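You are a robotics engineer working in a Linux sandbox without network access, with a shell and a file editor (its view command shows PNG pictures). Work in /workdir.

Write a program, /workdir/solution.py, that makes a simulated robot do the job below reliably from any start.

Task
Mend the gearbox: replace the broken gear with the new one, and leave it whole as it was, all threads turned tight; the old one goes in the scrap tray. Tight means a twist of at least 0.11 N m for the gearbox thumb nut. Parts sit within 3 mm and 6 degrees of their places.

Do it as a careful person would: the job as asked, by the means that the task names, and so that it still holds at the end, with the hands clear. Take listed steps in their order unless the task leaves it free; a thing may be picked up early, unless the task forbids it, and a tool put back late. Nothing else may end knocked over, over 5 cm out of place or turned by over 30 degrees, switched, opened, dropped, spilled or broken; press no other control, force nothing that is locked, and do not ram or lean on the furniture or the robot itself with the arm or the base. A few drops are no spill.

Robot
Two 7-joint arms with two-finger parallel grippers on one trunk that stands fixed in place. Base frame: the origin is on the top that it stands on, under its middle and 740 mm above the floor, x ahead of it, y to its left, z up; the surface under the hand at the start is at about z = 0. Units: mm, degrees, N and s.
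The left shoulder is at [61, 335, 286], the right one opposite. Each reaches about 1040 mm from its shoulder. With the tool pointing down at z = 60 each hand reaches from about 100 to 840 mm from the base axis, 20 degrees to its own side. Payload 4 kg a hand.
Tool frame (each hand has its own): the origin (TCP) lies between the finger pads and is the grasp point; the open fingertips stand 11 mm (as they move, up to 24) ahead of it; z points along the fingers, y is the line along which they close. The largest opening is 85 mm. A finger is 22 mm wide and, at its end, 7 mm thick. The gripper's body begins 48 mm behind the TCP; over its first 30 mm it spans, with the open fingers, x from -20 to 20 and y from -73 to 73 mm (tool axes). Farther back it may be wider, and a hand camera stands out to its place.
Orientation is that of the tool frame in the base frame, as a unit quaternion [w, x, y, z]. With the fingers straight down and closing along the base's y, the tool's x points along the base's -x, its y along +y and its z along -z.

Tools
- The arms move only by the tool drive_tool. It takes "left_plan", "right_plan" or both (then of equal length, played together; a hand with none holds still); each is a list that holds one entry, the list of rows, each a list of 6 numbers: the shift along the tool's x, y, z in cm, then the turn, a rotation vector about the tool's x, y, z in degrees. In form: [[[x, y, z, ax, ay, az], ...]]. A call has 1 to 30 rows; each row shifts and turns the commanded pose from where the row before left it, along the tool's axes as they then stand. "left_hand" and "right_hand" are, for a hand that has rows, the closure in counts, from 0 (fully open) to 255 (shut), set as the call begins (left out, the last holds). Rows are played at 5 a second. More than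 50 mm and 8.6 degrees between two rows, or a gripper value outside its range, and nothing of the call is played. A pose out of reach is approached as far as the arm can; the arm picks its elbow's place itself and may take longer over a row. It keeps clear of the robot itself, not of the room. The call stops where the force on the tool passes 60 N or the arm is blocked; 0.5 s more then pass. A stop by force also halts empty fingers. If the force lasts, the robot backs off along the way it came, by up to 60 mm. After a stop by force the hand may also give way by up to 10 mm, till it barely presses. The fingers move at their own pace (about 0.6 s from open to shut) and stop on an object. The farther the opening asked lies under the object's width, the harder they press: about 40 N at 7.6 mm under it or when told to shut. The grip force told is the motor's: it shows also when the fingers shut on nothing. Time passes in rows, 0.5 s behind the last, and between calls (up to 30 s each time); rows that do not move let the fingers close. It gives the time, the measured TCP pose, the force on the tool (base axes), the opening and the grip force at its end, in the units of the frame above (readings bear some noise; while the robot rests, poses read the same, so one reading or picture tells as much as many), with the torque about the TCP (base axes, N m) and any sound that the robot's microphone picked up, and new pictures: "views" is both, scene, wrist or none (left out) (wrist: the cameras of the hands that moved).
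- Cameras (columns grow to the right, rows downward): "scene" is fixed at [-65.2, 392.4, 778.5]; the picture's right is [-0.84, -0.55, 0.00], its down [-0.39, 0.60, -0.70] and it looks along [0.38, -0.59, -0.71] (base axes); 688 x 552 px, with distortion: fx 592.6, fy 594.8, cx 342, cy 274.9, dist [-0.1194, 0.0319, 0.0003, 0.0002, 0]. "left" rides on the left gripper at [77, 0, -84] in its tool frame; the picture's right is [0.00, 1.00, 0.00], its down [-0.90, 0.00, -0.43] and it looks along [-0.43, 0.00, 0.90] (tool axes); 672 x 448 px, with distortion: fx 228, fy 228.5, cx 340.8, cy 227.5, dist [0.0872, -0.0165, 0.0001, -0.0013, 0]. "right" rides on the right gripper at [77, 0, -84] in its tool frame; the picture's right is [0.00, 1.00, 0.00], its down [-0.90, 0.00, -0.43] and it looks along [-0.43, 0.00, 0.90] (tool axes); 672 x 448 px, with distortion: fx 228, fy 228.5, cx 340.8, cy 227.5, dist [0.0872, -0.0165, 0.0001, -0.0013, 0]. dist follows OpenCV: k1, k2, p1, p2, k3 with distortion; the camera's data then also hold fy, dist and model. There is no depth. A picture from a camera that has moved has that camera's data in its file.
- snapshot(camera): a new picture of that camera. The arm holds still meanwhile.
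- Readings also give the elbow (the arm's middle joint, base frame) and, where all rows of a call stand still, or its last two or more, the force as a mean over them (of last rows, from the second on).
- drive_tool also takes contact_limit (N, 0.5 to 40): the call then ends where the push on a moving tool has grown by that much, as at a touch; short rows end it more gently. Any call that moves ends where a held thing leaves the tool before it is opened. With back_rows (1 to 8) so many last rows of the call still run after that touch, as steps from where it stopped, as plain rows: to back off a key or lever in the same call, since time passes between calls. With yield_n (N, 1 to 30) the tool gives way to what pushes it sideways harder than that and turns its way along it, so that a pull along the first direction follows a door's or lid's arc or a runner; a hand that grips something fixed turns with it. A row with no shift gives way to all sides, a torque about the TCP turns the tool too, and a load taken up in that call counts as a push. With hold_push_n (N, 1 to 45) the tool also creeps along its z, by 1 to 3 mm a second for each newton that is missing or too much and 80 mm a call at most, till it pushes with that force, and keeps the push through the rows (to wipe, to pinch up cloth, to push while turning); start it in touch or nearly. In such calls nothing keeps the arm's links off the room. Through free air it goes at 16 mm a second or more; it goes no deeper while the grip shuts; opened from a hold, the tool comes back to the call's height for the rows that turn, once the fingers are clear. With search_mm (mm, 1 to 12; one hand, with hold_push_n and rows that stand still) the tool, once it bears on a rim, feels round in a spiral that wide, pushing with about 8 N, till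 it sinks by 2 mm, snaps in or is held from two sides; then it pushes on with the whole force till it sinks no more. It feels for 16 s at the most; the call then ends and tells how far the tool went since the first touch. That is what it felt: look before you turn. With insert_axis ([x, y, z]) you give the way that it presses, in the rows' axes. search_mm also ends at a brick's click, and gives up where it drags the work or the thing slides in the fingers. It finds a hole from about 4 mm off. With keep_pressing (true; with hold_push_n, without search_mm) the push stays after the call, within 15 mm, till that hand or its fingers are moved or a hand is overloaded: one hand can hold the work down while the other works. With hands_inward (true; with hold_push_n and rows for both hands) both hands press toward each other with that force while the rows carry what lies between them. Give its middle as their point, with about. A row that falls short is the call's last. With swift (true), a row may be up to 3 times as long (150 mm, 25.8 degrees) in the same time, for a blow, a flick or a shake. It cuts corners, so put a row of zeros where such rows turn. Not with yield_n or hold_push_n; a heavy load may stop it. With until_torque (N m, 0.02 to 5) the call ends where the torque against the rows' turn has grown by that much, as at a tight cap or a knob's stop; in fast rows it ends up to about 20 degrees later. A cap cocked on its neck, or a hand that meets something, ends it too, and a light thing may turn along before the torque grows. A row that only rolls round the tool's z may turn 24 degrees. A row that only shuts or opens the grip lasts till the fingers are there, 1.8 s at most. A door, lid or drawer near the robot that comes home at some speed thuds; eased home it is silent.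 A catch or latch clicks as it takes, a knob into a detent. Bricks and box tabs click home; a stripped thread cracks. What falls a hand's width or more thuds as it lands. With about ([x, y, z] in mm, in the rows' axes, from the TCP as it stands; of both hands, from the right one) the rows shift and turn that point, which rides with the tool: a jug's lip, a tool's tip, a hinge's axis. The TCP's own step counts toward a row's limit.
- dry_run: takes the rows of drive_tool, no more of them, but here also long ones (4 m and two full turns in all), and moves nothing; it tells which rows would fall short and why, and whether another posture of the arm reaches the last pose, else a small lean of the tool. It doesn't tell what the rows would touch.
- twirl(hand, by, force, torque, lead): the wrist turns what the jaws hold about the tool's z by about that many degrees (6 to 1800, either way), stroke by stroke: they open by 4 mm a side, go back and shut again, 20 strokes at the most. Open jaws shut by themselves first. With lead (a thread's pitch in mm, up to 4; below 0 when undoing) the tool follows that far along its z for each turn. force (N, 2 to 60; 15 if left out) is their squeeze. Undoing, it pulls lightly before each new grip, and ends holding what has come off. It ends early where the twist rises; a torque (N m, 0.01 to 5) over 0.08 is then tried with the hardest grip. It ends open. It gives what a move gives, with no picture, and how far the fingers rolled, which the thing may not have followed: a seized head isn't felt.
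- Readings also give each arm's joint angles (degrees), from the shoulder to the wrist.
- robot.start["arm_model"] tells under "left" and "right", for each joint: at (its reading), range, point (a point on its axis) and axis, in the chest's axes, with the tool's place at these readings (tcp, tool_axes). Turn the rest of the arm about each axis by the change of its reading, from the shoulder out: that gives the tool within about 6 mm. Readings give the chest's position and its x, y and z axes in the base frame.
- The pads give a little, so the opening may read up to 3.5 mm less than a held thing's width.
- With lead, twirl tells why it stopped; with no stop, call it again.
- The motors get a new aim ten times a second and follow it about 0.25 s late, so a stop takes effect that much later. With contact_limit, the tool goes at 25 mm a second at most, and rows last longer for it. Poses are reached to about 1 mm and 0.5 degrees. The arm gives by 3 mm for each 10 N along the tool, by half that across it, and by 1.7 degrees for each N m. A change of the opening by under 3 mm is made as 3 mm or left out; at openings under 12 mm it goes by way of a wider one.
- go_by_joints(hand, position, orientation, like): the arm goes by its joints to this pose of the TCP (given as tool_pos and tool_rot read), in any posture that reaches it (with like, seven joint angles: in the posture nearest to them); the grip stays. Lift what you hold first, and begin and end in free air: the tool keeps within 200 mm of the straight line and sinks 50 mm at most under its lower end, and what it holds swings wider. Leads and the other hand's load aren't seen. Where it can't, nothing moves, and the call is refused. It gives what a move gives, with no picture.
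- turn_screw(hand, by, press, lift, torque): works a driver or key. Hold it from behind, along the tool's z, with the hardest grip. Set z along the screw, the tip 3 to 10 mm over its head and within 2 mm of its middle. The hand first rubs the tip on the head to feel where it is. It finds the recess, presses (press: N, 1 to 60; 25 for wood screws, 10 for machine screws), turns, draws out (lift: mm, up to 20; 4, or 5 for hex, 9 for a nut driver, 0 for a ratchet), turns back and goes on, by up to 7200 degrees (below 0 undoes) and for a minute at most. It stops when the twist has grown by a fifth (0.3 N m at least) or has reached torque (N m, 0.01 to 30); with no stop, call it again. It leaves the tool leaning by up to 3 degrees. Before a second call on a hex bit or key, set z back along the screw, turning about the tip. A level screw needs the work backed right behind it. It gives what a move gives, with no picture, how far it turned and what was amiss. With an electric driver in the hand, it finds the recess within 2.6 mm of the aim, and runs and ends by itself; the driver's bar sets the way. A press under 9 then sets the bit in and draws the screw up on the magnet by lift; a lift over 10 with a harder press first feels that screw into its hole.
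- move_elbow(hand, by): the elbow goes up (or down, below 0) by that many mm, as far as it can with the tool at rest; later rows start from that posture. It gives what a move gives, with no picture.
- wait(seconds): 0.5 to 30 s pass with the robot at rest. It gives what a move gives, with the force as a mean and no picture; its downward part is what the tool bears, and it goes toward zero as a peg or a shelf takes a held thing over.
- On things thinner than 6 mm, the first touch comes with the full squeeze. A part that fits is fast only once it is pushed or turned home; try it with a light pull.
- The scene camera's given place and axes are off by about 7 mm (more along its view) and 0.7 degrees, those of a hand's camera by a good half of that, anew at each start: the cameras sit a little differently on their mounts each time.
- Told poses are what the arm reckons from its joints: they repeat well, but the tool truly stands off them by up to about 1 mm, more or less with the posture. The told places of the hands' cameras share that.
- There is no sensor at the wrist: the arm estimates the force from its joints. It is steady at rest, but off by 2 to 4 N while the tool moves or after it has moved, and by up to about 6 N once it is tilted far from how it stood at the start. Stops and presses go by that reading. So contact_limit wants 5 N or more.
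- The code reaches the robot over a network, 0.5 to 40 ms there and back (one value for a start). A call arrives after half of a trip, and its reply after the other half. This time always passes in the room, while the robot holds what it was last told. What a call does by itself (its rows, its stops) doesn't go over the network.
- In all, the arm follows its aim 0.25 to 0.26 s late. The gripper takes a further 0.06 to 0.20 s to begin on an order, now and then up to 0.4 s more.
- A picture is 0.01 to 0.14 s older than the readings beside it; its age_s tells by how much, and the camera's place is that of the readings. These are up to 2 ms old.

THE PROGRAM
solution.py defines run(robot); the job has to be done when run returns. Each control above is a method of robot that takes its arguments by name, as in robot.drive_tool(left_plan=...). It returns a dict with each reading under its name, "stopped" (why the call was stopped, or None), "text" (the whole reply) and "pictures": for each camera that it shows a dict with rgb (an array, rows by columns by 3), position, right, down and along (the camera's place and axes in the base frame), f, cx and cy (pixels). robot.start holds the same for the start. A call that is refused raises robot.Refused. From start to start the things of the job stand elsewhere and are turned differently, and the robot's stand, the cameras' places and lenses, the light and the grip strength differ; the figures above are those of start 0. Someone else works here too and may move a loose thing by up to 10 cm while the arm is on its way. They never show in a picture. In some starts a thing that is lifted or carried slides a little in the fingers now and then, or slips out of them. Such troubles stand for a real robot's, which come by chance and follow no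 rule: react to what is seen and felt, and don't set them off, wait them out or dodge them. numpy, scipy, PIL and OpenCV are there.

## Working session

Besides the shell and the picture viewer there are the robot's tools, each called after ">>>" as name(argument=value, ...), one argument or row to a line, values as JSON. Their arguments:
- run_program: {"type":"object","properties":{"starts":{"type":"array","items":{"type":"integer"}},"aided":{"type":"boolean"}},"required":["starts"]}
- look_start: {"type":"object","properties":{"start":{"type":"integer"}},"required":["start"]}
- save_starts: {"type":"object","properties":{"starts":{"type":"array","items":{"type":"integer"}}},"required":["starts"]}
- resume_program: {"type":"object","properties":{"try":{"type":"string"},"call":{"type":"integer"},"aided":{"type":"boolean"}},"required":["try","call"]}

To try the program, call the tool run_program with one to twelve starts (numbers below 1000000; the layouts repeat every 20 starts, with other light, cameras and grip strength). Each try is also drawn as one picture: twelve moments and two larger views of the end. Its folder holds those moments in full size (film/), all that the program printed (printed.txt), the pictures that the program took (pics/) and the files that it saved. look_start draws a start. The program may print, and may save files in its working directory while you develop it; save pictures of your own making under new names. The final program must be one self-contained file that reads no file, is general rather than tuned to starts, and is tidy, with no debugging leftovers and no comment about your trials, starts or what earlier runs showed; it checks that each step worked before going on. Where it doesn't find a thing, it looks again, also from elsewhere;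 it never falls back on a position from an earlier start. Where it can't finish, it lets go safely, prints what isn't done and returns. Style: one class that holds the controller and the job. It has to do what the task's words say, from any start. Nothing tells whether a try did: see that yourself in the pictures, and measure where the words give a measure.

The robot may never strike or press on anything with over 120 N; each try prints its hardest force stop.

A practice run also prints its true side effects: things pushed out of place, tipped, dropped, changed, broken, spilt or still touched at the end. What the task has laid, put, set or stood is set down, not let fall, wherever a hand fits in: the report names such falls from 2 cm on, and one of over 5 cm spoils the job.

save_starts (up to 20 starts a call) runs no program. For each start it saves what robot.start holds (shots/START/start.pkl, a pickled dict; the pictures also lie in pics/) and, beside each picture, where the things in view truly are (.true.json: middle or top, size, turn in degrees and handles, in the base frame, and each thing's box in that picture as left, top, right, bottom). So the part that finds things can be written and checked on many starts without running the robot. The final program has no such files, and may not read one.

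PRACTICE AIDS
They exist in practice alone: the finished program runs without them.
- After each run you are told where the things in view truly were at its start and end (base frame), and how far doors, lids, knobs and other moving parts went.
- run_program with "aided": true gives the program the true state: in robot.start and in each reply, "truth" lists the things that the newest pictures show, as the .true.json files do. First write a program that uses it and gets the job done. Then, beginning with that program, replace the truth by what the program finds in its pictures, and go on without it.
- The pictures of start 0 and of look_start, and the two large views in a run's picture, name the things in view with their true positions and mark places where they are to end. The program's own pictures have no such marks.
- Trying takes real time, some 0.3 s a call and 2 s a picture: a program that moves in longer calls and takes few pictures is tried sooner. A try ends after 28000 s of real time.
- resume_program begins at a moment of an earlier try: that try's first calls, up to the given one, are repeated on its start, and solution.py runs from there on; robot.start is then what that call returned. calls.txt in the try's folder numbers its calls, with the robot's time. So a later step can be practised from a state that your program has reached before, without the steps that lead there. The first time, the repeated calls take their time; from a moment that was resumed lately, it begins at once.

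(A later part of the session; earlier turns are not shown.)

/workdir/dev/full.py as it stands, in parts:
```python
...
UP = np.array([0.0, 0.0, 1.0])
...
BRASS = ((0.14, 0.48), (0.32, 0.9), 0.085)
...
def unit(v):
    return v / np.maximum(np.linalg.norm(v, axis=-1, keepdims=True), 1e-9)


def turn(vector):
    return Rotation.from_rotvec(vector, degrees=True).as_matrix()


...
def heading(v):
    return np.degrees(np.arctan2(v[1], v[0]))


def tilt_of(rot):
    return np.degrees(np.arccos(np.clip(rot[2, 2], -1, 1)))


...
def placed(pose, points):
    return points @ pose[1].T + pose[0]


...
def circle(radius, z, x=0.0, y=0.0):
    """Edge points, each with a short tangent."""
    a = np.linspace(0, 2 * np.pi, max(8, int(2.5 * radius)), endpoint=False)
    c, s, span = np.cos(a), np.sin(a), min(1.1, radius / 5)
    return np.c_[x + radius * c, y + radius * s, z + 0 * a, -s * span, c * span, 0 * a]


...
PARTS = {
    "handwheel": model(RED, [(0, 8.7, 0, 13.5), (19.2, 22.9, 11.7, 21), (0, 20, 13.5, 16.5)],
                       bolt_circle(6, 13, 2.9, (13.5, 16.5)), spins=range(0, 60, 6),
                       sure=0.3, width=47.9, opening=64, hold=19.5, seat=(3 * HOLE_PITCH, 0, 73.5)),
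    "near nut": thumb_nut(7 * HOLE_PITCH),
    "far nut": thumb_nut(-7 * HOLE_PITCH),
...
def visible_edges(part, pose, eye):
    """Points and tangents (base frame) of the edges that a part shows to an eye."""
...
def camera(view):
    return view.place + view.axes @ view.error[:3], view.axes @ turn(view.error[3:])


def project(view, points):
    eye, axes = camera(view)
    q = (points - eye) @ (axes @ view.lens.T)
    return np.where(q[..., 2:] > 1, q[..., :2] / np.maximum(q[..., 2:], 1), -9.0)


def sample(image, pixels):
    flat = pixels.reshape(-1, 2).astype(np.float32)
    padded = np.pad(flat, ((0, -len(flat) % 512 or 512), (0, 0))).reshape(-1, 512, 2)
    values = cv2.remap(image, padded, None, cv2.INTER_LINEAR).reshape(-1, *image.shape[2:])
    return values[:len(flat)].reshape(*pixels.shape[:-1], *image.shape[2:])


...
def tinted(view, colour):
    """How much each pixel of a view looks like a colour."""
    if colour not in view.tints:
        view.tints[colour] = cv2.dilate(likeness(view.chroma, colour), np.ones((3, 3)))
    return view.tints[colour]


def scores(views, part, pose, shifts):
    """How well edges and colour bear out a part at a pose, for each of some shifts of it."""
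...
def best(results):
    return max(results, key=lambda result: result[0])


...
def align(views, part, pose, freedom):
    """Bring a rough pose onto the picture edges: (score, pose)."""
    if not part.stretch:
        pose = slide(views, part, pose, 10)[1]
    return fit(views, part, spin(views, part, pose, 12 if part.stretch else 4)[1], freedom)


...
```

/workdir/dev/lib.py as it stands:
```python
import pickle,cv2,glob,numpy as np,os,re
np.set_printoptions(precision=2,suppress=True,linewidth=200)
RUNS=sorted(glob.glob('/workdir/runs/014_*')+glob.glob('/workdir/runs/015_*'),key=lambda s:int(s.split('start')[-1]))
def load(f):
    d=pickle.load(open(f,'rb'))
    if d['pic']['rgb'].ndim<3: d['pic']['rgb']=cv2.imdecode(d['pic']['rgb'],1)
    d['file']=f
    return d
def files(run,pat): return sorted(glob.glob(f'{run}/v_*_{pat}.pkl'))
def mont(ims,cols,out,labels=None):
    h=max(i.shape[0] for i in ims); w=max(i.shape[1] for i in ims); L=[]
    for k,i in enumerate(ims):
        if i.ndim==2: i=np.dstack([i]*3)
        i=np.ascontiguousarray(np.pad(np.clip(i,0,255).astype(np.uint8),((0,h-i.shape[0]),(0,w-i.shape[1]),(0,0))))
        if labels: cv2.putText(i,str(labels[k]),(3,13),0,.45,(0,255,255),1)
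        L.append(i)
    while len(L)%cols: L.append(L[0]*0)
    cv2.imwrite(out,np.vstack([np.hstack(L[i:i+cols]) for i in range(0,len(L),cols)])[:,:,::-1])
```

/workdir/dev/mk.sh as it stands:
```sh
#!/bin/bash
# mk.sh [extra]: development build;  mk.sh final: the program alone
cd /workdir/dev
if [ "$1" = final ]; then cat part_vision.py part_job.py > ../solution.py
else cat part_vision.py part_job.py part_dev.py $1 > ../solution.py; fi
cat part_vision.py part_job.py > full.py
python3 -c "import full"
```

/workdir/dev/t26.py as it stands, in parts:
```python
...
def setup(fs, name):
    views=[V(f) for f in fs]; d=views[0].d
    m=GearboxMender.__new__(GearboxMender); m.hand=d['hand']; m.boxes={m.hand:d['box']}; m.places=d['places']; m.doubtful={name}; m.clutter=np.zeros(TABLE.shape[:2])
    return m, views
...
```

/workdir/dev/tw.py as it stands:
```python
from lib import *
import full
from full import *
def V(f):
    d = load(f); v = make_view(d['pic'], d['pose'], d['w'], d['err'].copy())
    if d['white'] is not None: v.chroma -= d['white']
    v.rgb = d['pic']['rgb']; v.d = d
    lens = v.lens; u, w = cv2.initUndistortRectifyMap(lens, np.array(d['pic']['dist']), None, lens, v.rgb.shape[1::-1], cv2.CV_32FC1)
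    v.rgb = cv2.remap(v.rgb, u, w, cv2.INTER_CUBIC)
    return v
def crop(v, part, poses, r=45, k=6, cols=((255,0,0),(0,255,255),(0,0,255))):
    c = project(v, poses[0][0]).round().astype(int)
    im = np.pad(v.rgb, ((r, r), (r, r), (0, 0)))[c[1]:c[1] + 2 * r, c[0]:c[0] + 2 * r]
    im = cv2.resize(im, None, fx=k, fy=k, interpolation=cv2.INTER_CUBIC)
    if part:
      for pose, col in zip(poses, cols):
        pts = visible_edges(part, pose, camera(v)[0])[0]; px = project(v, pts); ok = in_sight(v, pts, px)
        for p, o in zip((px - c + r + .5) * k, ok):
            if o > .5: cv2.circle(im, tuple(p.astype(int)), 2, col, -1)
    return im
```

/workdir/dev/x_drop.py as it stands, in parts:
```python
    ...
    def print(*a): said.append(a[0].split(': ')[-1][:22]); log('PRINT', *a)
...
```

```bash
cd /workdir; dev/mk.sh final; cmp solution.py dev/solution_037.py && echo same; s=6; n=$(grep -n "DROP" runs/038_start$s/log.txt | tail -1 | cut -d: -f1); sed -n "$n,\$p" runs/038_start$s/log.txt | grep -v "fit \|snap\|spot\|reset_" | grep -v "move r \(2[0-9]\|1[0-9]\).*w 8[45]" | head -60 | cut -c1-220
```

```text
same
DROP near nut [427.3 155.1  77.6]
#252 439.3 move r 2 [433.7 166.1  73.8] y-75.5 t0 F [-1.3 -1.5  0.2] w 47.1 el498 {'right_hand': 113} 
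#253 440.4 move r 1 [433.6 166.8  74.3] y-75.5 t0 F [-1.  -2.5 -0.1] w 0.0 el498 {'right_hand': 255} 
PRINT near nut: it slipped out of the fingers
   > inspect near nut [404.9 129.2   6. ] h-0.9 t180 TRUE [405.0, 131.0, 8.0] y15.0 t171 cpu 5.0
   > inspect near nut [405.2 129.1   6. ] h0.0 t180 TRUE [405.0, 131.0, 8.0] y15.0 t171 cpu 5.4
#280 dry right hand would fall short: row 10, 11 (row 10: joint 6 at its end (1 is at the shoulder); short by 69.0 mm and 0.0 degrees; another posture of the arm reaches the last pose)
#281 dry right hand would fall short: row 10, 11 (row 10: joint 6 at its end (1 is at the shoulder); short by 74.0 mm and 0.0 degrees; another posture of the arm reaches the last pose)
#282 dry right hand would fall short: row 10, 11 (row 10: joint 6 at its end (1 is at the shoulder); short by 63.0 mm and 0.0 degrees; another posture of the arm reaches the last pose)
#283 dry right hand would fall short: row 10, 11 (row 10: joint 6 at its end (1 is at the shoulder); short by 62.0 mm and 0.0 degrees; another posture of the arm reaches the last pose)
#284 dry right hand would fall short: row 10, 11 (row 10: joint 6 at its end (1 is at the shoulder); short by 64.0 mm and 0.0 degrees; another posture of the arm reaches the last pose)
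#285 dry right hand would fall short: row 10, 11 (row 10: joint 6 at its end (1 is at the shoulder); short by 41.0 mm and 2.0 degrees; another posture of the arm reaches the last pose)
#286 dry right hand would fall short: row 9, 10, 11 (row 9: joint 6 at its end (1 is at the shoulder); short by 1.0 mm and 4.0 degrees; no clear posture reaches the last pose from here; it does with the tool t
#287 dry right hand would fall short: row 9, 10, 11 (row 9: joint 6 at its end (1 is at the shoulder); short by 1.0 mm and 3.0 degrees; no clear posture reaches the last pose from here; it does with the tool t
#288 dry right hand would fall short: row 9, 10, 11 (row 9: joint 6 at its end (1 is at the shoulder); short by 4.0 mm and 3.0 degrees; no clear posture reaches the last pose from here; it does with the tool t
#291 490.0 move r 8 [403.5 157.   75.7] y-75.0 t33 F [-2.3  0.9 -1.1] w 39.5 el389 {'right_hand': 135} 
#292 491.5 touch r 5 [402.6 156.6  53. ] y-74.9 t33 F [-1.   1.9 -2.6] w 39.5 el380 {'contact_limit': 10} 
#294 493.8 touch r 8 [407.3 141.9  30.7] y-74.8 t33 F [-0.4  4.7  0.5] w 39.5 el390 {'contact_limit': 10} 
#295 495.5 settle r 6 [407.  141.7  30.7] y-75.2 t33 F [-1.1  3.4  1.3] w 39.5 el391  
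#296 496.2 move r 1 [407.1 141.7  30.7] y-75.1 t32 F [-2.1  5.5  3.8] w 39.9 el391  
#297 496.9 move r 1 [406.4 141.5  30.2] y-75.1 t33 F [-4.9  7.3  5.9] w 39.9 el386  
#298 497.6 move r 1 [406.7 141.5  30.4] y-74.9 t33 F [-6.3  9.7  7.6] w 40.3 el390  
PRINT near nut: the hand did not get where it should
   > inspect near nut [405.3 129.1   6. ] h-0.3 t180 TRUE [405.0, 131.0, 8.0] y15.0 t171 cpu 2.9
#315 dry right hand would fall short: row 10, 11 (row 10: joint 6 at its end (1 is at the shoulder); short by 69.0 mm and 0.0 degrees; another posture of the arm reaches the last pose)
#316 dry right hand would fall short: row 10, 11 (row 10: joint 6 at its end (1 is at the shoulder); short by 74.0 mm and 0.0 degrees; another posture of the arm reaches the last pose)
#317 dry right hand would fall short: row 10, 11 (row 10: joint 6 at its end (1 is at the shoulder); short by 63.0 mm and 0.0 degrees; another posture of the arm reaches the last pose)
#318 dry right hand would fall short: row 10, 11 (row 10: joint 6 at its end (1 is at the shoulder); short by 62.0 mm and 0.0 degrees; another posture of the arm reaches the last pose)
#319 dry right hand would fall short: row 10, 11 (row 10: joint 6 at its end (1 is at the shoulder); short by 64.0 mm and 0.0 degrees; another posture of the arm reaches the last pose)
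#320 dry right hand would fall short: row 10, 11 (row 10: joint 6 at its end (1 is at the shoulder); short by 41.0 mm and 2.0 degrees; another posture of the arm reaches the last pose)
#321 dry right hand would fall short: row 9, 10, 11 (row 9: joint 6 at its end (1 is at the shoulder); short by 1.0 mm and 3.0 degrees; no clear posture reaches the last pose from here; it does with the tool t
#322 dry right hand would fall short: row 9, 10, 11 (row 9: joint 6 at its end (1 is at the shoulder); short by 1.0 mm and 4.0 degrees; no clear posture reaches the last pose from here; it does with the tool t
#323 dry right hand would fall short: row 9, 10, 11 (row 9: joint 6 at its end (1 is at the shoulder); short by 4.0 mm and 3.0 degrees; no clear posture reaches the last pose from here; it does with the tool t
#324 dry right hand would fall short: row 10, 11 (row 10: joint 6 at its end (1 is at the shoulder); short by 80.0 mm and 2.0 degrees; no clear posture reaches the last pose from here; it does with the tool tu
#325 dry right hand would fall short: row 10, 11 (row 10: joint 6 at its end (1 is at the shoulder); short by 41.0 mm and 2.0 degrees; another posture of the arm reaches the last pose)
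#326 dry right hand would fall short: row 10, 11 (row 10: joint 6 at its end (1 is at the shoulder); short by 61.0 mm and 0.0 degrees; another posture of the arm reaches the last pose)
#327 dry right hand would fall short: row 10, 11 (row 10: joint 6 at its end (1 is at the shoulder); short by 50.0 mm and 0.0 degrees; another posture of the arm reaches the last pose)
#328 dry right hand would fall short: row 10, 11 (row 10: joint 6 at its end (1 is at the shoulder); short by 82.0 mm and 3.0 degrees; no clear posture reaches the last pose from here; it does with the tool tu
#329 dry right hand would fall short: row 9, 10, 11 (row 9: joint 6 at its end (1 is at the shoulder); short by 1.0 mm and 3.0 degrees; no clear posture reaches the last pose from here; it does with the tool t
#330 dry right hand would fall short: row 10, 11 (row 10: joint 6 at its end (1 is at the shoulder); short by 82.0 mm and 2.0 degrees; another posture of the arm reaches the last pose)
#331 dry right hand would fall short: row 10, 11 (row 10: joint 6 at its end (1 is at the shoulder); short by 81.0 mm and 2.0 degrees; no clear posture reaches the last pose from here; it does with the tool tu
#332 dry right hand would fall short: row 10, 11 (row 10: joint 6 at its end (1 is at the shoulder); short by 80.0 mm and 2.0 degrees; no clear posture reaches the last pose from here; it does with the tool tu
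#335 530.5 move r 9 [411.8 126.9  96.9] y-150.9 t0 F [-1.   0.  -1.1] w 40.3 el552 {'right_hand': 135} 
#336 532.9 touch r 9 [411.8 127.   56.1] y-150.7 t0 F [-1.4 -0.7 -1.9] w 40.3 el534 {'contact_limit': 10} 
#338 534.7 touch r 8 [411.3 127.1  44.3] y-150.7 t0 F [ 0.4 -0.5  1. ] w 40.3 el529 {'contact_limit': 10} row 6 (right hand): CONTACT; the 
PRINT near nut: something is in the fingers' way
   > inspect near nut [405.3 129.2   6. ] h0.0 t180 TRUE [405.0, 131.0, 8.0] y15.0 t171 cpu 3.1
#353 dry right hand would fall short: row 10, 11 (row 10: joint 6 at its end (1 is at the shoulder); short by 63.0 mm and 0.0 degrees; another posture of the arm reaches the last pose)
#354 dry right hand would fall short: row 10, 11 (row 10: joint 6 at its end (1 is at the shoulder); short by 41.0 mm and 2.0 degrees; another posture of the arm reaches the last pose)
#355 dry right hand would fall short: row 10, 11 (row 10: joint 6 at its end (1 is at the shoulder); short by 69.0 mm and 0.0 degrees; another posture of the arm reaches the last pose)
#356 dry right hand would fall short: row 10, 11 (row 10: joint 6 at its end (1 is at the shoulder); short by 80.0 mm and 2.0 degrees; no clear posture reaches the last pose from here; it does with the tool tu
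#357 dry right hand would fall short: row 10, 11 (row 10: joint 6 at its end (1 is at the shoulder); short by 62.0 mm and 0.0 degrees; another posture of the arm reaches the last pose)
#358 dry right hand would fall short: row 10, 11 (row 10: joint 6 at its end (1 is at the shoulder); short by 64.0 mm and 0.0 degrees; another posture of the arm reaches the last pose)
#359 dry right hand would fall short: row 10, 11 (row 10: joint 6 at its end (1 is at the shoulder); short by 82.0 mm and 2.0 degrees; another posture of the arm reaches the last pose)
#360 dry right hand would fall short: row 10, 11 (row 10: joint 6 at its end (1 is at the shoulder); short by 82.0 mm and 3.0 degrees; no clear posture reaches the last pose from here; it does with the tool tu
#361 dry right hand would fall short: row 10, 11 (row 10: joint 6 at its end (1 is at the shoulder); short by 74.0 mm and 0.0 degrees; another posture of the arm reaches the last pose)
#362 dry right hand would fall short: row 10, 11 (row 10: joint 6 at its end (1 is at the shoulder); short by 41.0 mm and 2.0 degrees; another posture of the arm reaches the last pose)
#363 dry right hand would fall short: row 10, 11 (row 10: joint 6 at its end (1 is at the shoulder); short by 61.0 mm and 0.0 degrees; another posture of the arm reaches the last pose)
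#364 dry right hand would fall short: row 10, 11 (row 10: joint 6 at its end (1 is at the shoulder); short by 52.0 mm and 0.0 degrees; another posture of the arm reaches the last pose)
#365 dry right hand would fall short: row 9, 10, 11 (row 9: joint 6 at its end (1 is at the shoulder); short by 4.0 mm and 3.0 degrees; no clear posture reaches the last pose from here; it does with the tool t
```

```bash
cd /workdir; s=11; n=$(grep -n "DROP" runs/038_start$s/log.txt | tail -1 | cut -d: -f1); sed -n "$n,\$p" runs/038_start$s/log.txt | grep "inspect\|PRINT\|close_\|releas\|pick_up\|free_sp\|dry" | cut -c1-200 | head -120
```

```text
PRINT far nut: it slipped out of the fingers
   > inspect far nut [209.6 -59.8   5.9] h-0.9 t180 TRUE [210.0, -60.0, 6.0] y86.0 t180 cpu 2.9
   > inspect far nut [209.8 -59.6   5.9] h-0.5 t180 TRUE [210.0, -60.0, 6.0] y86.0 t180 cpu 7.8
     fit pick_up 0.50 [209.5 -59.4   5.9] h-0.5 t180
#290 511.7 close_ r 1 [213.7 -65.4  26. ] y170.5 t0 F [-0.6  0.1  0.2] w 22.1 el627 {'right_hand': 255} 
PRINT far nut: it has to be set down and taken anew
   > free_spots top plate [277.5 202.5   0. ] h150.0 t0 cpu 0.2
   > free_spots far nut [217.5 155.    0. ] h90.0 t0 cpu 0.0
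#296 525.1 releas r 1 [370.7 218.3  28.6] y-120.1 t55 F [3.  0.  1.1] w 39.9 el504 {'right_hand': 135} 
   > inspect far nut [379.5 241.9   5.9] h-1.6 t180 TRUE [381.0, 241.0, 6.0] y-175.0 t180 cpu 11.2
     fit pick_up 0.42 [380.  241.3   5.9] h-1.6 t180
#318 573.5 close_ r 1 [379.4 233.9  28. ] y89.9 t33 F [-0.5 -1.3 -0.4] w 22.5 el532 {'right_hand': 255} 
PRINT far nut: it has to be set down and taken anew
   > free_spots top plate [277.5 202.5   0. ] h150.0 t0 cpu 0.2
   > free_spots far nut [217.5 155.    0. ] h90.0 t0 cpu 0.0
#319 dry right hand would fall short: row 11, 12, 13 (row 11: the arm would meet the robot's body; short by 2.0 mm and 10.0 degrees; no clear posture reaches the last pose from here; it does with the 
#325 591.2 releas r 1 [355.8 224.2  23.1] y-164.8 t55 F [ 0.9 -0.7  1.4] w 40.3 el465 {'right_hand': 134} 
   > inspect far nut [375.  237.7   6. ] h0.0 t180 TRUE [374.0, 236.0, 11.0] y-74.0 t90 cpu 11.1
     fit pick_up 0.09 [371.5 244.    6. ] h0.0 t180
PRINT far nut: it is no longer where it was
   > inspect far nut None TRUE [374.0, 236.0, 11.0] y-74.0 t90 cpu 10.3
   > inspect far nut None TRUE [374.0, 236.0, 11.0] y-74.0 t90 cpu 10.2
   > inspect far nut None TRUE [430.0, 194.0, 6.0] y-88.0 t0 cpu 0.5
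   > inspect far nut [374.1 238.7   5.8] h-0.8 t164 TRUE [374.0, 236.0, 11.0] y-74.0 t90 cpu 11.0
     fit pick_up 0.16 [379.4 237.4   5.8] h-0.8 t164
PRINT far nut: it is no longer where it was
   > inspect far nut [374.7 238.2   4.9] h-0.7 t167 TRUE [374.0, 236.0, 11.0] y-74.0 t90 cpu 11.2
     fit pick_up 0.15 [376.2 238.3   4.9] h-0.7 t167
PRINT far nut: it is no longer where it was
   > inspect far nut None TRUE [374.0, 236.0, 11.0] y-74.0 t90 cpu 10.6
   > inspect far nut [375.6 237.5   6. ] h0.5 t0 TRUE [374.0, 236.0, 11.0] y-74.0 t90 cpu 11.0
     fit pick_up 0.22 [377.3 240.8   6. ] h0.5 t0
#467 876.7 close_ r 1 [376.3 239.2  26. ] y105.0 t0 F [-0.1  0.1  0.4] w 12.0 el443 {'right_hand': 255} 
#468 877.6 releas r 1 [376.3 239.2  25.9] y105.0 t0 F [-0.5 -0.1  0.3] w 40.3 el443 {'right_hand': 134} 
PRINT far nut: the fingers did not close on it as they should
   > inspect far nut None TRUE [378.0, 235.0, 11.0] y-75.0 t90 cpu 11.4
   > inspect far nut None TRUE [378.0, 235.0, 11.0] y-75.0 t90 cpu 10.8
   > inspect far nut None TRUE [430.0, 194.0, 6.0] y-88.0 t0 cpu 0.5
   > inspect far nut None TRUE [378.0, 235.0, 11.0] y-75.0 t90 cpu 10.9
   > inspect far nut None TRUE [378.0, 235.0, 11.0] y-75.0 t90 cpu 7.9
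#566 dry right hand would fall short: row 10, 11, 12, 13, 14 (row 10: the arm would meet the other arm; short by 50.0 mm and 10.0 degrees; no clear posture reaches the last pose from here)
#567 dry right hand would fall short: row 10, 11, 12, 13, 14 (row 10: the arm would meet the other arm; short by 60.0 mm and 8.0 degrees; no clear posture reaches the last pose from here)
#568 dry right hand would fall short: row 10, 11, 12, 13, 14 (row 10: the arm would meet the other arm; short by 39.0 mm and 8.0 degrees; no clear posture reaches the last pose from here)
#569 dry right hand would fall short: row 9, 10, 11, 12, 13, 14 (row 9: the arm would meet the other arm; short by 6.0 mm and 1.0 degrees; no clear posture reaches the last pose from here)
#570 dry right hand would fall short: row 10, 11, 12, 13, 14 (row 10: the arm would meet the other arm; short by 52.0 mm and 9.0 degrees; no clear posture reaches the last pose from here)
PRINT far nut: this hand cannot get at it
   > inspect far nut [377.5 235.2  11.5] h177.5 t91 TRUE [378.0, 235.0, 11.0] y-75.0 t90 cpu 11.3
     fit pick_up 0.53 [377.7 235.5  11.5] h177.2 t91
#600 1116.3 close_ l 1 [376.2 229.2  26.9] y-164.4 t0 F [-1.1  0.7 -0.1] w 22.5 el630 {'left_hand': 255} 
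PRINT far nut: it has to be set down and taken anew
   > free_spots top plate [277.5 202.5   0. ] h149.9 t0 cpu 0.2
   > free_spots far nut [ 137.5 -107.5    0. ] h89.9 t0 cpu 0.0
#607 1132.2 releas l 1 [ 281.8 -287.7   23.3] y149.9 t55 F [ 1.8 -3.1  0.8] w 40.7 el484 {'left_hand': 134} 
   > inspect far nut [ 286.  -290.3    6. ] h1.2 t0 TRUE [287.0, -290.0, 6.0] y-134.0 t0 cpu 10.3
     fit pick_up 0.69 [ 286.8 -290.1    6. ] h1.2 t0
#629 1181.5 close_ l 1 [ 286.4 -290.4   26.2] y119.7 t0 F [ 0.8  0.  -1.4] w 22.5 el472 {'left_hand': 255} 
   > free_spots top plate [277.5 202.5   0. ] h149.9 t0 cpu 0.2
   > free_spots far nut [ 137.5 -107.5    0. ] h89.9 t0 cpu 0.0
PRINT far nut: it slipped out of the fingers
   > inspect far nut [ 157.6 -109.7    6. ] h0.0 t0 TRUE [158.0, -110.0, 6.0] y-166.0 t0 cpu 8.9
     fit pick_up 0.67 [ 157.8 -109.5    6. ] h-0.0 t0
#656 1231.0 close_ l 1 [ 158.  -109.8   26.5] y104.9 t0 F [-0.4  1.1 -0.2] w 22.5 el596 {'left_hand': 255} 
   > free_spots top plate [277.5 202.5   0. ] h149.9 t0 cpu 0.2
   > free_spots far nut [ 137.5 -107.5    0. ] h89.9 t0 cpu 0.0
PRINT far nut: it slipped out of the fingers
   > inspect far nut [ 191.4 -102.1    5.9] h0.7 t180 TRUE [192.0, -102.0, 6.0] y16.0 t180 cpu 2.9
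   > inspect far nut [ 191.9 -101.6    5.9] h0.4 t180 TRUE [192.0, -102.0, 6.0] y16.0 t180 cpu 6.5
     fit pick_up 0.53 [ 191.8 -101.9    5.9] h0.4 t180
#693 1292.2 close_ l 1 [188.6 -98.   25.6] y-47.0 t0 F [-3.6  1.1  0.4] w 22.5 el539 {'left_hand': 255} 
PRINT far nut: it has to be set down and taken anew
   > free_spots top plate [277.5 202.5   0. ] h149.9 t0 cpu 0.2
   > free_spots far nut [ 137.5 -107.5    0. ] h89.9 t0 cpu 0.0
#700 1310.0 releas l 1 [ 285.1 -285.2   29.4] y134.7 t55 F [ 1.1 -1.7  0. ] w 40.7 el491 {'left_hand': 134} 
   > inspect far nut [ 304.1 -302.4    5.9] h0.9 t180 TRUE [305.0, -302.0, 6.0] y-156.0 t180 cpu 10.6
     fit pick_up 0.39 [ 304.7 -302.7    5.9] h0.9 t180
#722 1357.6 close_ l 1 [ 297.9 -299.2   28.2] y-30.2 t33 F [ 0.4 -1.4  0.7] w 22.5 el523 {'left_hand': 255} 
PRINT far nut: it has to be set down and taken anew
   > free_spots top plate [277.5 202.5   0. ] h149.9 t0 cpu 0.2
   > free_spots far nut [ 137.5 -107.5    0. ] h89.9 t0 cpu 0.0
#729 1376.2 releas l 1 [ 275.3 -284.1   23.5] y150.1 t55 F [ 1.3 -0.7 -0.8] w 39.9 el473 {'left_hand': 134} 
   > inspect far nut None TRUE [292.0, -295.0, 11.0] y60.0 t90 cpu 9.0
   > inspect far nut None TRUE [292.0, -295.0, 11.0] y60.0 t90 cpu 9.3
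   > inspect far nut None TRUE [292.0, -295.0, 11.0] y60.0 t90 cpu 0.4
   > inspect far nut None TRUE [292.0, -295.0, 11.0] y60.0 t90 cpu 5.3
   > inspect far nut None TRUE [292.0, -295.0, 11.0] y60.0 t90 cpu 4.8
   > inspect far nut None TRUE [430.0, 194.0, 6.0] y-88.0 t0 cpu 8.0
PRINT far nut: the hand did not get where it should
PRINT FAIL strip far nut landed ['[210 -60   6] t180'] ['it has to be set down ', 'it has to be set down ', 'it is no longer where ', 'it is no longer where ', 'it is no longer where ', 'the fingers d
#852 1593.8 releas r 1 [ 590.2 -209.6  307.9] y45.0 t1 F [-29.8  13.7   6.2] w 81.9 el623 {'right_hand': 0} 
```

```bash
cd /workdir/dev; cat t25.py t26.py t27.py | head -120; grep -n "snap\|inspect\|spot" ../runs/038_start11/log.txt | grep -B4 "inspect far nut.*t90" | cut -c1-130 | head -50; nproc
```

```text
from tw import *
import sys
ims=[V(f).rgb for f in sys.argv[1:]]
while len(ims)%2: ims.append(ims[0]*0)
cv2.imwrite('a.png',np.vstack([np.hstack(ims[i:i+2]) for i in range(0,len(ims),2)])[...,::-1])
from tw import *
import sys, time
def setup(fs, name):
    views=[V(f) for f in fs]; d=views[0].d
    m=GearboxMender.__new__(GearboxMender); m.hand=d['hand']; m.boxes={m.hand:d['box']}; m.places=d['places']; m.doubtful={name}; m.clutter=np.zeros(TABLE.shape[:2])
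    return m, views
if __name__=='__main__':
  for run,ks in (('029_start4',(28,29,30)),('029_start4',(35,36,37)),('029_start3',(73,74,75))):
    m,views=setup(['/workdir/runs/%s/v_%03d.pkl'%(run,k) for k in ks],'top plate')
    t0=time.time(); s,p=m.spot(views,'top plate',np.ones(TABLE.shape[:2],bool))
    print(run,'%.2f'%s,p[0],heading(p[1][:,0]),tilt_of(p[1]),time.time()-t0,[t for t in views[0].d['truth'] if 'plate' in t['name']][0]['centre'])
from t26 import *
import re
TN = {'handwheel':'red handwheel','near nut':'gearbox thumb nut','far nut':'gearbox thumb nut','top plate':'green top plate','yellow gear':'yellow gear','broken gear':'broken gear','new gear':'new gear','scrap tray':'scrap tray'}
def cases(pats):
    out=[]
    for pat in pats:
      for r in sorted(glob.glob('/workdir/runs/'+pat)):
        ks=[]; n=0
        for l in open(r+'/log.txt'):
            m=re.match(r'#\d+ snap (\d+)',l)
            if m: ks.append(int(m.group(1)))
            m=re.match(r'\s+> spot ([a-z ]+?) (-?\d\.\d\d) (.*) cpu',l)
            if m and len(ks)==3 and m.group(1)!='scrap tray' and n<(2 if r[-11:] in ('027_start34',) else 5 if r[-10:] in ('029_start3','029_start4') else 14): out.append((r,ks,m.group(1),m.group(2)+' '+m.group(3))); n+=1
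            if '> spot' in l or '> inspect' in l or 'fit pick_up' in l or '> check' in l or 'measure' in l: ks=[]
    return out
def job(c):
    r,ks,name,old=c
    m,views=setup(['%s/v_%03d.pkl'%(r,k) for k in ks],name)
    ctr=views[0].tool[0]
    t0=time.time(); s,p=m.spot(views,name,apart(TABLE,ctr)<140)
    T=[t for v in views for t in v.d['truth'] if t['name']==TN[name]]
    if not T or p is None: return 'BAD %s %s %s none %.2f'%(r[14:],ks,name,s)
    t=min(T,key=lambda t:np.linalg.norm(t['centre']-p[0]))
    e=np.linalg.norm(t['centre']-p[0]); et=abs(tilt_of(p[1])-t['tilt'])
    return '%s %s %s %s %.2f err %.1f tilt %.0f/%d true %s  %.0fs | old %s'%('BAD' if (e>3.5 or et>8 or s<PARTS[name].sure) else 'ok',r[14:],ks[0],name,s,e,tilt_of(p[1]),t['tilt'],t['centre'],time.time()-t0,old)
if __name__=='__main__':
    from multiprocessing import Pool
    C=cases(sys.argv[1:])
    with Pool(2) as p: R=p.map(job,C,1)
    print(len(R),'cases; mean s',np.mean([float(x) for l in R for x in re.findall(r' (\d+)s \|',l)]))
    for l in R:
        if l.startswith('BAD'): print(l)
308:#331 snap 47
310:#335 snap 48
312:#339 snap 49
313:   > spot far nut 0.28 [375.  237.7   6. ] h0.0 t180 cpu 10.7
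314:   > inspect far nut [375.  237.7   6. ] h0.0 t180 TRUE [374.0, 236.0, 11.0] y-74.0 t90 cpu 11.1
--
323:#350 snap 51
326:#355 snap 52
328:#359 snap 53
329:   > spot far nut 0.27 [375.4 238.5   6. ] h0.0 t180 cpu 9.9
330:   > inspect far nut None TRUE [374.0, 236.0, 11.0] y-74.0 t90 cpu 10.3
332:#363 snap 54
335:#368 snap 55
337:#372 snap 56
338:   > spot far nut 0.26 [375.5 238.2   8.9] h155.3 t90 cpu 9.8
339:   > inspect far nut None TRUE [374.0, 236.0, 11.0] y-74.0 t90 cpu 10.2
--
356:#397 snap 62
359:#402 snap 63
361:#406 snap 64
362:   > spot far nut 0.28 [374.1 238.7   5.8] h-0.8 t164 cpu 10.6
363:   > inspect far nut [374.1 238.7   5.8] h-0.8 t164 TRUE [374.0, 236.0, 11.0] y-74.0 t90 cpu 11.0
--
372:#417 snap 66
375:#422 snap 67
377:#426 snap 68
378:   > spot far nut 0.27 [374.7 238.2   4.9] h-0.7 t167 cpu 10.8
379:   > inspect far nut [374.7 238.2   4.9] h-0.7 t167 TRUE [374.0, 236.0, 11.0] y-74.0 t90 cpu 11.2
--
388:#437 snap 70
391:#442 snap 71
393:#446 snap 72
394:   > spot far nut 0.27 [374.4 237.8   6. ] h-0.1 t0 cpu 10.2
395:   > inspect far nut None TRUE [374.0, 236.0, 11.0] y-74.0 t90 cpu 10.6
397:#450 snap 73
400:#455 snap 74
402:#459 snap 75
403:   > spot far nut 0.28 [375.6 237.5   6. ] h0.5 t0 cpu 10.6
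404:   > inspect far nut [375.6 237.5   6. ] h0.5 t0 TRUE [374.0, 236.0, 11.0] y-74.0 t90 cpu 11.0
--
417:#474 snap 77
420:#479 snap 78
423:#484 snap 79
424:   > spot far nut 0.26 [378.4 237.4   4.7] h-0.2 t11 cpu 11.0
425:   > inspect far nut None TRUE [378.0, 235.0, 11.0] y-75.0 t90 cpu 11.4
427:#488 snap 80
430:#493 snap 81
433:#498 snap 82
434:   > spot far nut 0.26 [379.4 237.1   6.9] h-0.1 t10 cpu 10.3
435:   > inspect far nut None TRUE [378.0, 235.0, 11.0] y-75.0 t90 cpu 10.8
2
```

```bash
cd /workdir; grep -n -B8 "slipped" runs/038_start11/log.txt | tail -22 | cut -c1-250; s=2; n=$(grep -n "DROP" runs/038_start$s/log.txt | tail -1 | cut -d: -f1); sed -n "$n,\$p" runs/038_start$s/log.txt | grep "DROP\|inspect\|spot\|PRINT\|snap" | cut -c1-150 | tr '\n' ';' | sed 's/#[0-9]* snap/s/g; s/   > //g; s/near nut//g; s/cpu [0-9.]*//g' | cut -c1-3500
```

```text
538-#634 1190.3 touch l 21 [ 137.4 -107.5   33.8] y90.2 t0 F [-1.   0.   0.7] w 0.0 el606 {'contact_limit': 7} row 16 (left hand): CONTACT; the 
539:PRINT far nut: it slipped out of the fingers
--
552-#653 snap 107
553-     fit pick_up 0.67 [ 157.8 -109.5    6. ] h-0.0 t0
554-#654 1228.2 touch l 8 [ 158.  -109.4   25.9] y105.0 t0 F [-0.3  0.   1.2] w 40.3 el596 {'contact_limit': 10} 
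555-#655 1229.9 settle l 6 [ 158.  -109.8   26.6] y104.9 t0 F [-0.6  1.  -0.1] w 40.3 el596  
556-#656 1231.0 close_ l 1 [ 158.  -109.8   26.5] y104.9 t0 F [-0.4  1.1 -0.2] w 22.5 el596 {'left_hand': 255} 
557-   > free_spots top plate [277.5 202.5   0. ] h149.9 t0 cpu 0.2
558-   > free_spots far nut [ 137.5 -107.5    0. ] h89.9 t0 cpu 0.0
559-#659 1233.2 move l 7 [ 158.  -109.6   75. ] y104.9 t0 F [-1.6 -0.4 -0.7] w 0.0 el621  row 7 (left hand): the held thing left the tool; the commanded pose is now the 
560:PRINT far nut: it slipped out of the fingers
--
704-    try: m.persist(step, name); ok = True
705-         ~~~~~~~~~^^^^^^^^^^^^
706-  File "solution.py", line 1441, in _p
707-    return _persist(s, step, name)
708-  File "solution.py", line 1350, in persist
709-    raise RuntimeError(f"too many tries with the {name}")
710-RuntimeError: too many tries with the far nut
711-
712:PRINT FAIL strip far nut landed ['[210 -60   6] t180'] ['it has to be set down ', 'it has to be set down ', 'it is no longer where ', 'it is no longer where ', 'it is no longer where ', 'the fingers did not cl', 'this hand cannot get a', 'it has 
DROP  [364.3  75.3  96.8];PRINT : it slipped out of the fingers;s 142;s 143;s 144;     fit inspect 0.00 [388.7  38.9  63.4] h89.8 t0;spot  0.00 None ;inspect  None TRUE [388.0, -139.0, 66.0] y-118.0 t0 ;s 145;s 146;s 147;     fit inspect 0.00 [388.6  38.9  63.6] h89.8 t0;spot  0.00 None ;inspect  None TRUE [388.0, -139.0, 66.0] y-118.0 t0 ;s 148;spot  0.33 [ 391.5 -213.2    6. ] h0.0 t180 ;s 149;s 150;s 151;spot  0.10 [418.  -78.9  28.6] h84.3 t103 ;inspect  None TRUE [388.0, -139.0, 66.0] y-118.0 t0 ;s 152;spot  0.51 [ 414.1 -184.2   10.2] h137.1 t46 ;s 153;s 154;s 155;spot  0.10 [ 360.2 -112.2   38.7] h120.1 t9 ;inspect  None TRUE [388.0, -139.0, 66.0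] y-118.0 t0 ;s 156;spot  0.55 [480.5 386.   30.3] h174.7 t90 ;s 157;s 158;s 159;spot  0.23 [444.5 326.1  13.2] h-26.2 t82 ;inspect  None TRUE [446.0, 324.0, 12.0] y45.0 t94 ;s 160;spot  0.28 [478.7 324.2  29.6] h-25.7 t82 ;s 161;s 162;s 163;spot  0.18 [480.4 367.1  21.4] h140.2 t94 ;inspect  None TRUE [446.0, 324.0, 12.0] y45.0 t94 ;s 164;spot  0.39 [ 411.8 -190.7   31.9] h-53.3 t100 ;s 165;s 166;s 167;spot  0.09 [ 360.  -109.3   41.2] h133.7 t114 ;inspect  None TRUE [388.0, -139.0, 66.0] y-118.0 t0 ;s 168;spot  0.59 [ 399.5 -158.7   34.6] h150.9 t28 ;s 169;s 170;s 171;spot  0.18 [ 398.6 -134.6   53.8] h-147.1 t34 ;inspect  None TRUE [388.0, -139.0, 66.0] y-118.0 t0 ;s 172;spot  0.32 [ 411.9 -177.9    6. ] h0.0 t0 ;s 173;s 174;s 175;spot  0.13 [ 344.6 -104.7   18.8] h-16.8 t47 ;inspect  None TRUE [388.0, -139.0, 66.0] y-118.0 t0 ;s 176;spot  0.62 [ 393.6 -141.6   58.9] h170.0 t31 ;s 177;s 178;s 179;spot  0.19 [ 374.  -132.6   47.7] h-39.7 t37 ;inspect  None TRUE [388.0, -139.0, 66.0] y-118.0 t0 ;s 180;spot  0.63 [ 398.4 -134.8   52.4] h-149.6 t158 ;s 181;s 182;s 183;spot  0.18 [ 370.8 -133.2   44.2] h-43.0 t37 ;inspect  None TRUE [388.0, -139.0, 66.0] y-118.0 t0 ;s 184;spot  0.29 [479.6 247.1  28.4] h169.5 t103 ;s 185;s 186;s 187;spot  0.25 [443.6 328.9   8.6] h-43.0 t44 ;inspect  None TRUE [446.0, 324.0, 12.0] y45.0 t94 ;s 188;spot  0.38 [ 412.5 -175.6   17.8] h127.1 t39 ;s 189;s 190;s 191;spot  0.14 [ 356.3 -109.7   30.1] h-49.6 t47 ;inspect  None TRUE [388.0, -139.0, 66.0] y-118.0 t0 ;PRINT FAIL mount  landed [] ['', "LookupError('the  is nowhere to be seen')"];
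```

```bash
cd /workdir/dev; cat tw.py; cat > t30.py <<'E'
from t26 import *
def crop(v,c,n=36,z=6):
    p=project(v,np.array(c,float)).astype(int); im=np.pad(v.rgb,((n,n),(n,n),(0,0)))[p[1]:p[1]+2*n,p[0]:p[0]+2*n]
    return cv2.resize(im,None,fx=z,fy=z,interpolation=cv2.INTER_CUBIC),p-n
rows=[]
for run,ks,c,h in (('038_start11',(47,48,49),(374,236,11.1),-74),('038_start2',(157,158,159),(446,324,11.5),45)):
    m,views=setup(['/workdir/runs/%s/v_%03d.pkl'%(run,k) for k in ks],'far nut'); part=PARTS['far nut']
    res=[]
    for b in range(0,360,10):
        s,p=align(views,part,(np.array(c,float),turn(UP*b)@turn([0,90,0])),[4,4,4,6,6,4]); res.append((s,p))
    s,p=best(res); print(run,'%.2f'%s,p[0],heading(p[1][:,2]),tilt_of(p[1]),[round(float(scores([v],part,p,np.zeros((1,3)))[0]),2) for v in views])
    row=[]
    for v in views:
        im,o=crop(v,c); im=np.ascontiguousarray(im)
        for q in project(v,visible_edges(part,p,camera(v)[0])[0]): cv2.circle(im,tuple(((q-o+0.5)*6).astype(int)),1,(0,0,255),-1)
        row.append(im)
    rows.append(np.hstack(row))
cv2.imwrite('a.png',np.vstack(rows)[...,::-1])
E
python3 t30.py
```

```text
from lib import *
import full
from full import *
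def V(f):
    d = load(f); v = make_view(d['pic'], d['pose'], d['w'], d['err'].copy())
    if d['white'] is not None: v.chroma -= d['white']
    v.rgb = d['pic']['rgb']; v.d = d
    lens = v.lens; u, w = cv2.initUndistortRectifyMap(lens, np.array(d['pic']['dist']), None, lens, v.rgb.shape[1::-1], cv2.CV_32FC1)
    v.rgb = cv2.remap(v.rgb, u, w, cv2.INTER_CUBIC)
    return v
def crop(v, part, poses, r=45, k=6, cols=((255,0,0),(0,255,255),(0,0,255))):
    c = project(v, poses[0][0]).round().astype(int)
    im = np.pad(v.rgb, ((r, r), (r, r), (0, 0)))[c[1]:c[1] + 2 * r, c[0]:c[0] + 2 * r]
    im = cv2.resize(im, None, fx=k, fy=k, interpolation=cv2.INTER_CUBIC)
    if part:
      for pose, col in zip(poses, cols):
        pts = visible_edges(part, pose, camera(v)[0])[0]; px = project(v, pts); ok = in_sight(v, pts, px)
        for p, o in zip((px - c + r + .5) * k, ok):
            if o > .5: cv2.circle(im, tuple(p.astype(int)), 2, col, -1)
    return im
038_start11 0.31 [373.38 237.08  12.18] 15.407841263117628 90.93931856604551 [0.32, 0.36, 0.24]
038_start2 0.24 [444.17 326.26  13.08] -30.336374795590146 84.79392263708368 [0.23, 0.21, 0.3]
```

View /workdir/dev/a.png

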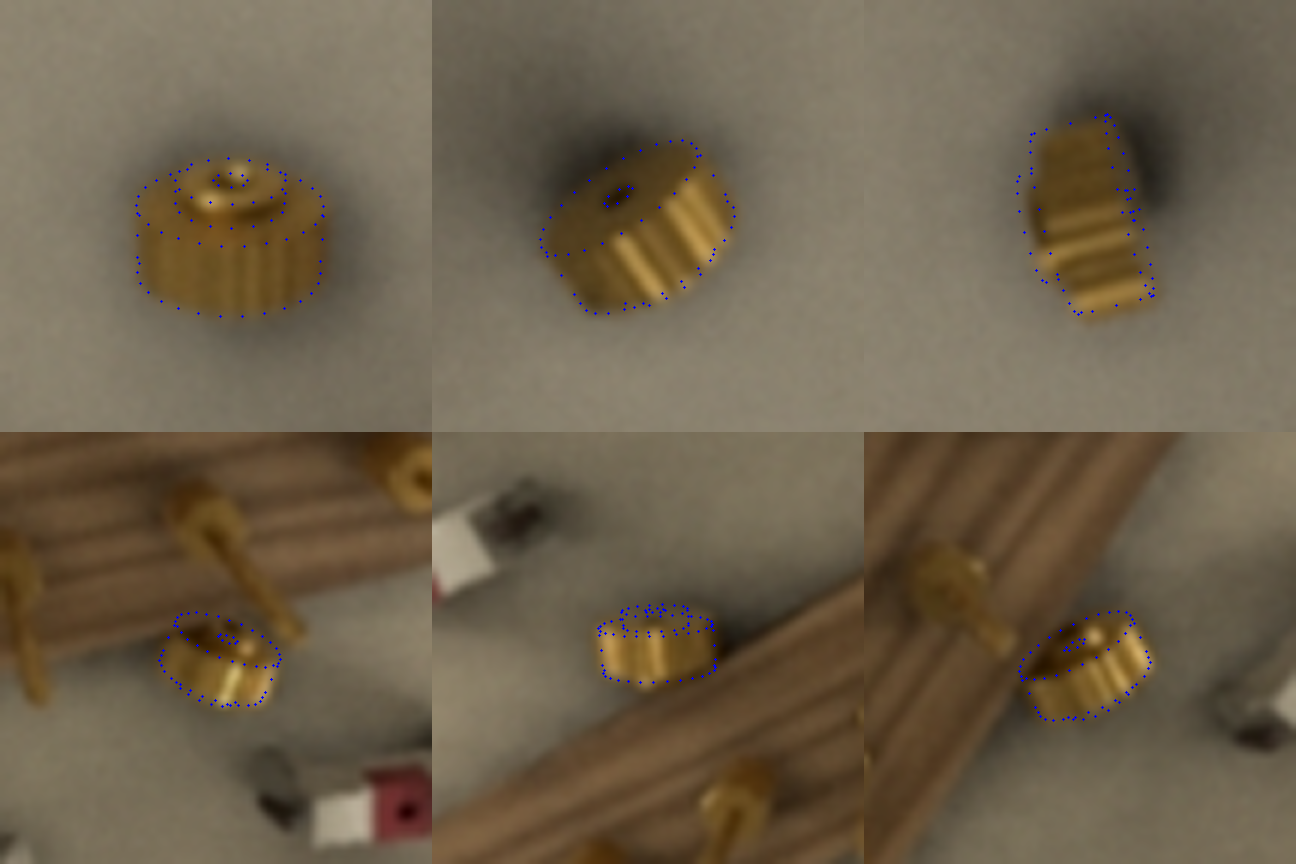

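```bash
cd /workdir/dev; cat > t31.py <<'E'
from t26 import *
np.set_printoptions(precision=2,suppress=True,linewidth=200)
for run,ks,c,h in (('038_start11',(47,48,49),(373.4,237.1,12.2),15),('038_start2',(157,158,159),(444.2,326.3,12),-30)):
    m,views=setup(['/workdir/runs/%s/v_%03d.pkl'%(run,k) for k in ks],'far nut'); part=PARTS['far nut']
    s,p=align(views,part,(np.array(c,float),turn(UP*h)@turn([0,90,0])),[4,4,4,6,6,4])
    for v in views:
        px=project(v,placed(p,part.body)); pts,tan=visible_edges(part,p,camera(v)[0])
        t=unit(project(v,pts+tan)-project(v,pts)); d=np.c_[t[:,0]**2-t[:,1]**2,2*t[:,0]*t[:,1]]
        e=(sample(v.edges,project(v,pts))*d).sum(1)
        print(run,'chroma',np.percentile(sample(v.chroma,px),[20,50,80],axis=0).ravel(),'tint',sample(tinted(v,BRASS),px).mean().round(2),'edge',e.mean().round(2),'edgetint',sample(tinted(v,BRASS),project(v,pts)).mean().round(2), v.d['white'])
E
python3 t31.py
```

```text
038_start11 chroma [0.2  0.58 0.22 0.63 0.27 0.7 ] tint 1.0 edge 0.49 edgetint 0.69 [0.07 0.16]
038_start11 chroma [0.18 0.51 0.19 0.56 0.2  0.59] tint 0.99 edge 0.53 edgetint 0.63 [0.07 0.16]
038_start11 chroma [0.19 0.53 0.21 0.6  0.22 0.65] tint 0.99 edge 0.41 edgetint 0.41 [0.07 0.16]
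038_start2 chroma [0.18 0.53 0.22 0.59 0.28 0.76] tint 0.99 edge 0.3 edgetint 0.63 [0.07 0.2 ]
038_start2 chroma [0.17 0.45 0.19 0.59 0.22 0.63] tint 0.96 edge 0.34 edgetint 0.51 [0.07 0.2 ]
038_start2 chroma [0.17 0.51 0.2  0.61 0.29 0.82] tint 0.99 edge 0.42 edgetint 0.65 [0.07 0.2 ]
```

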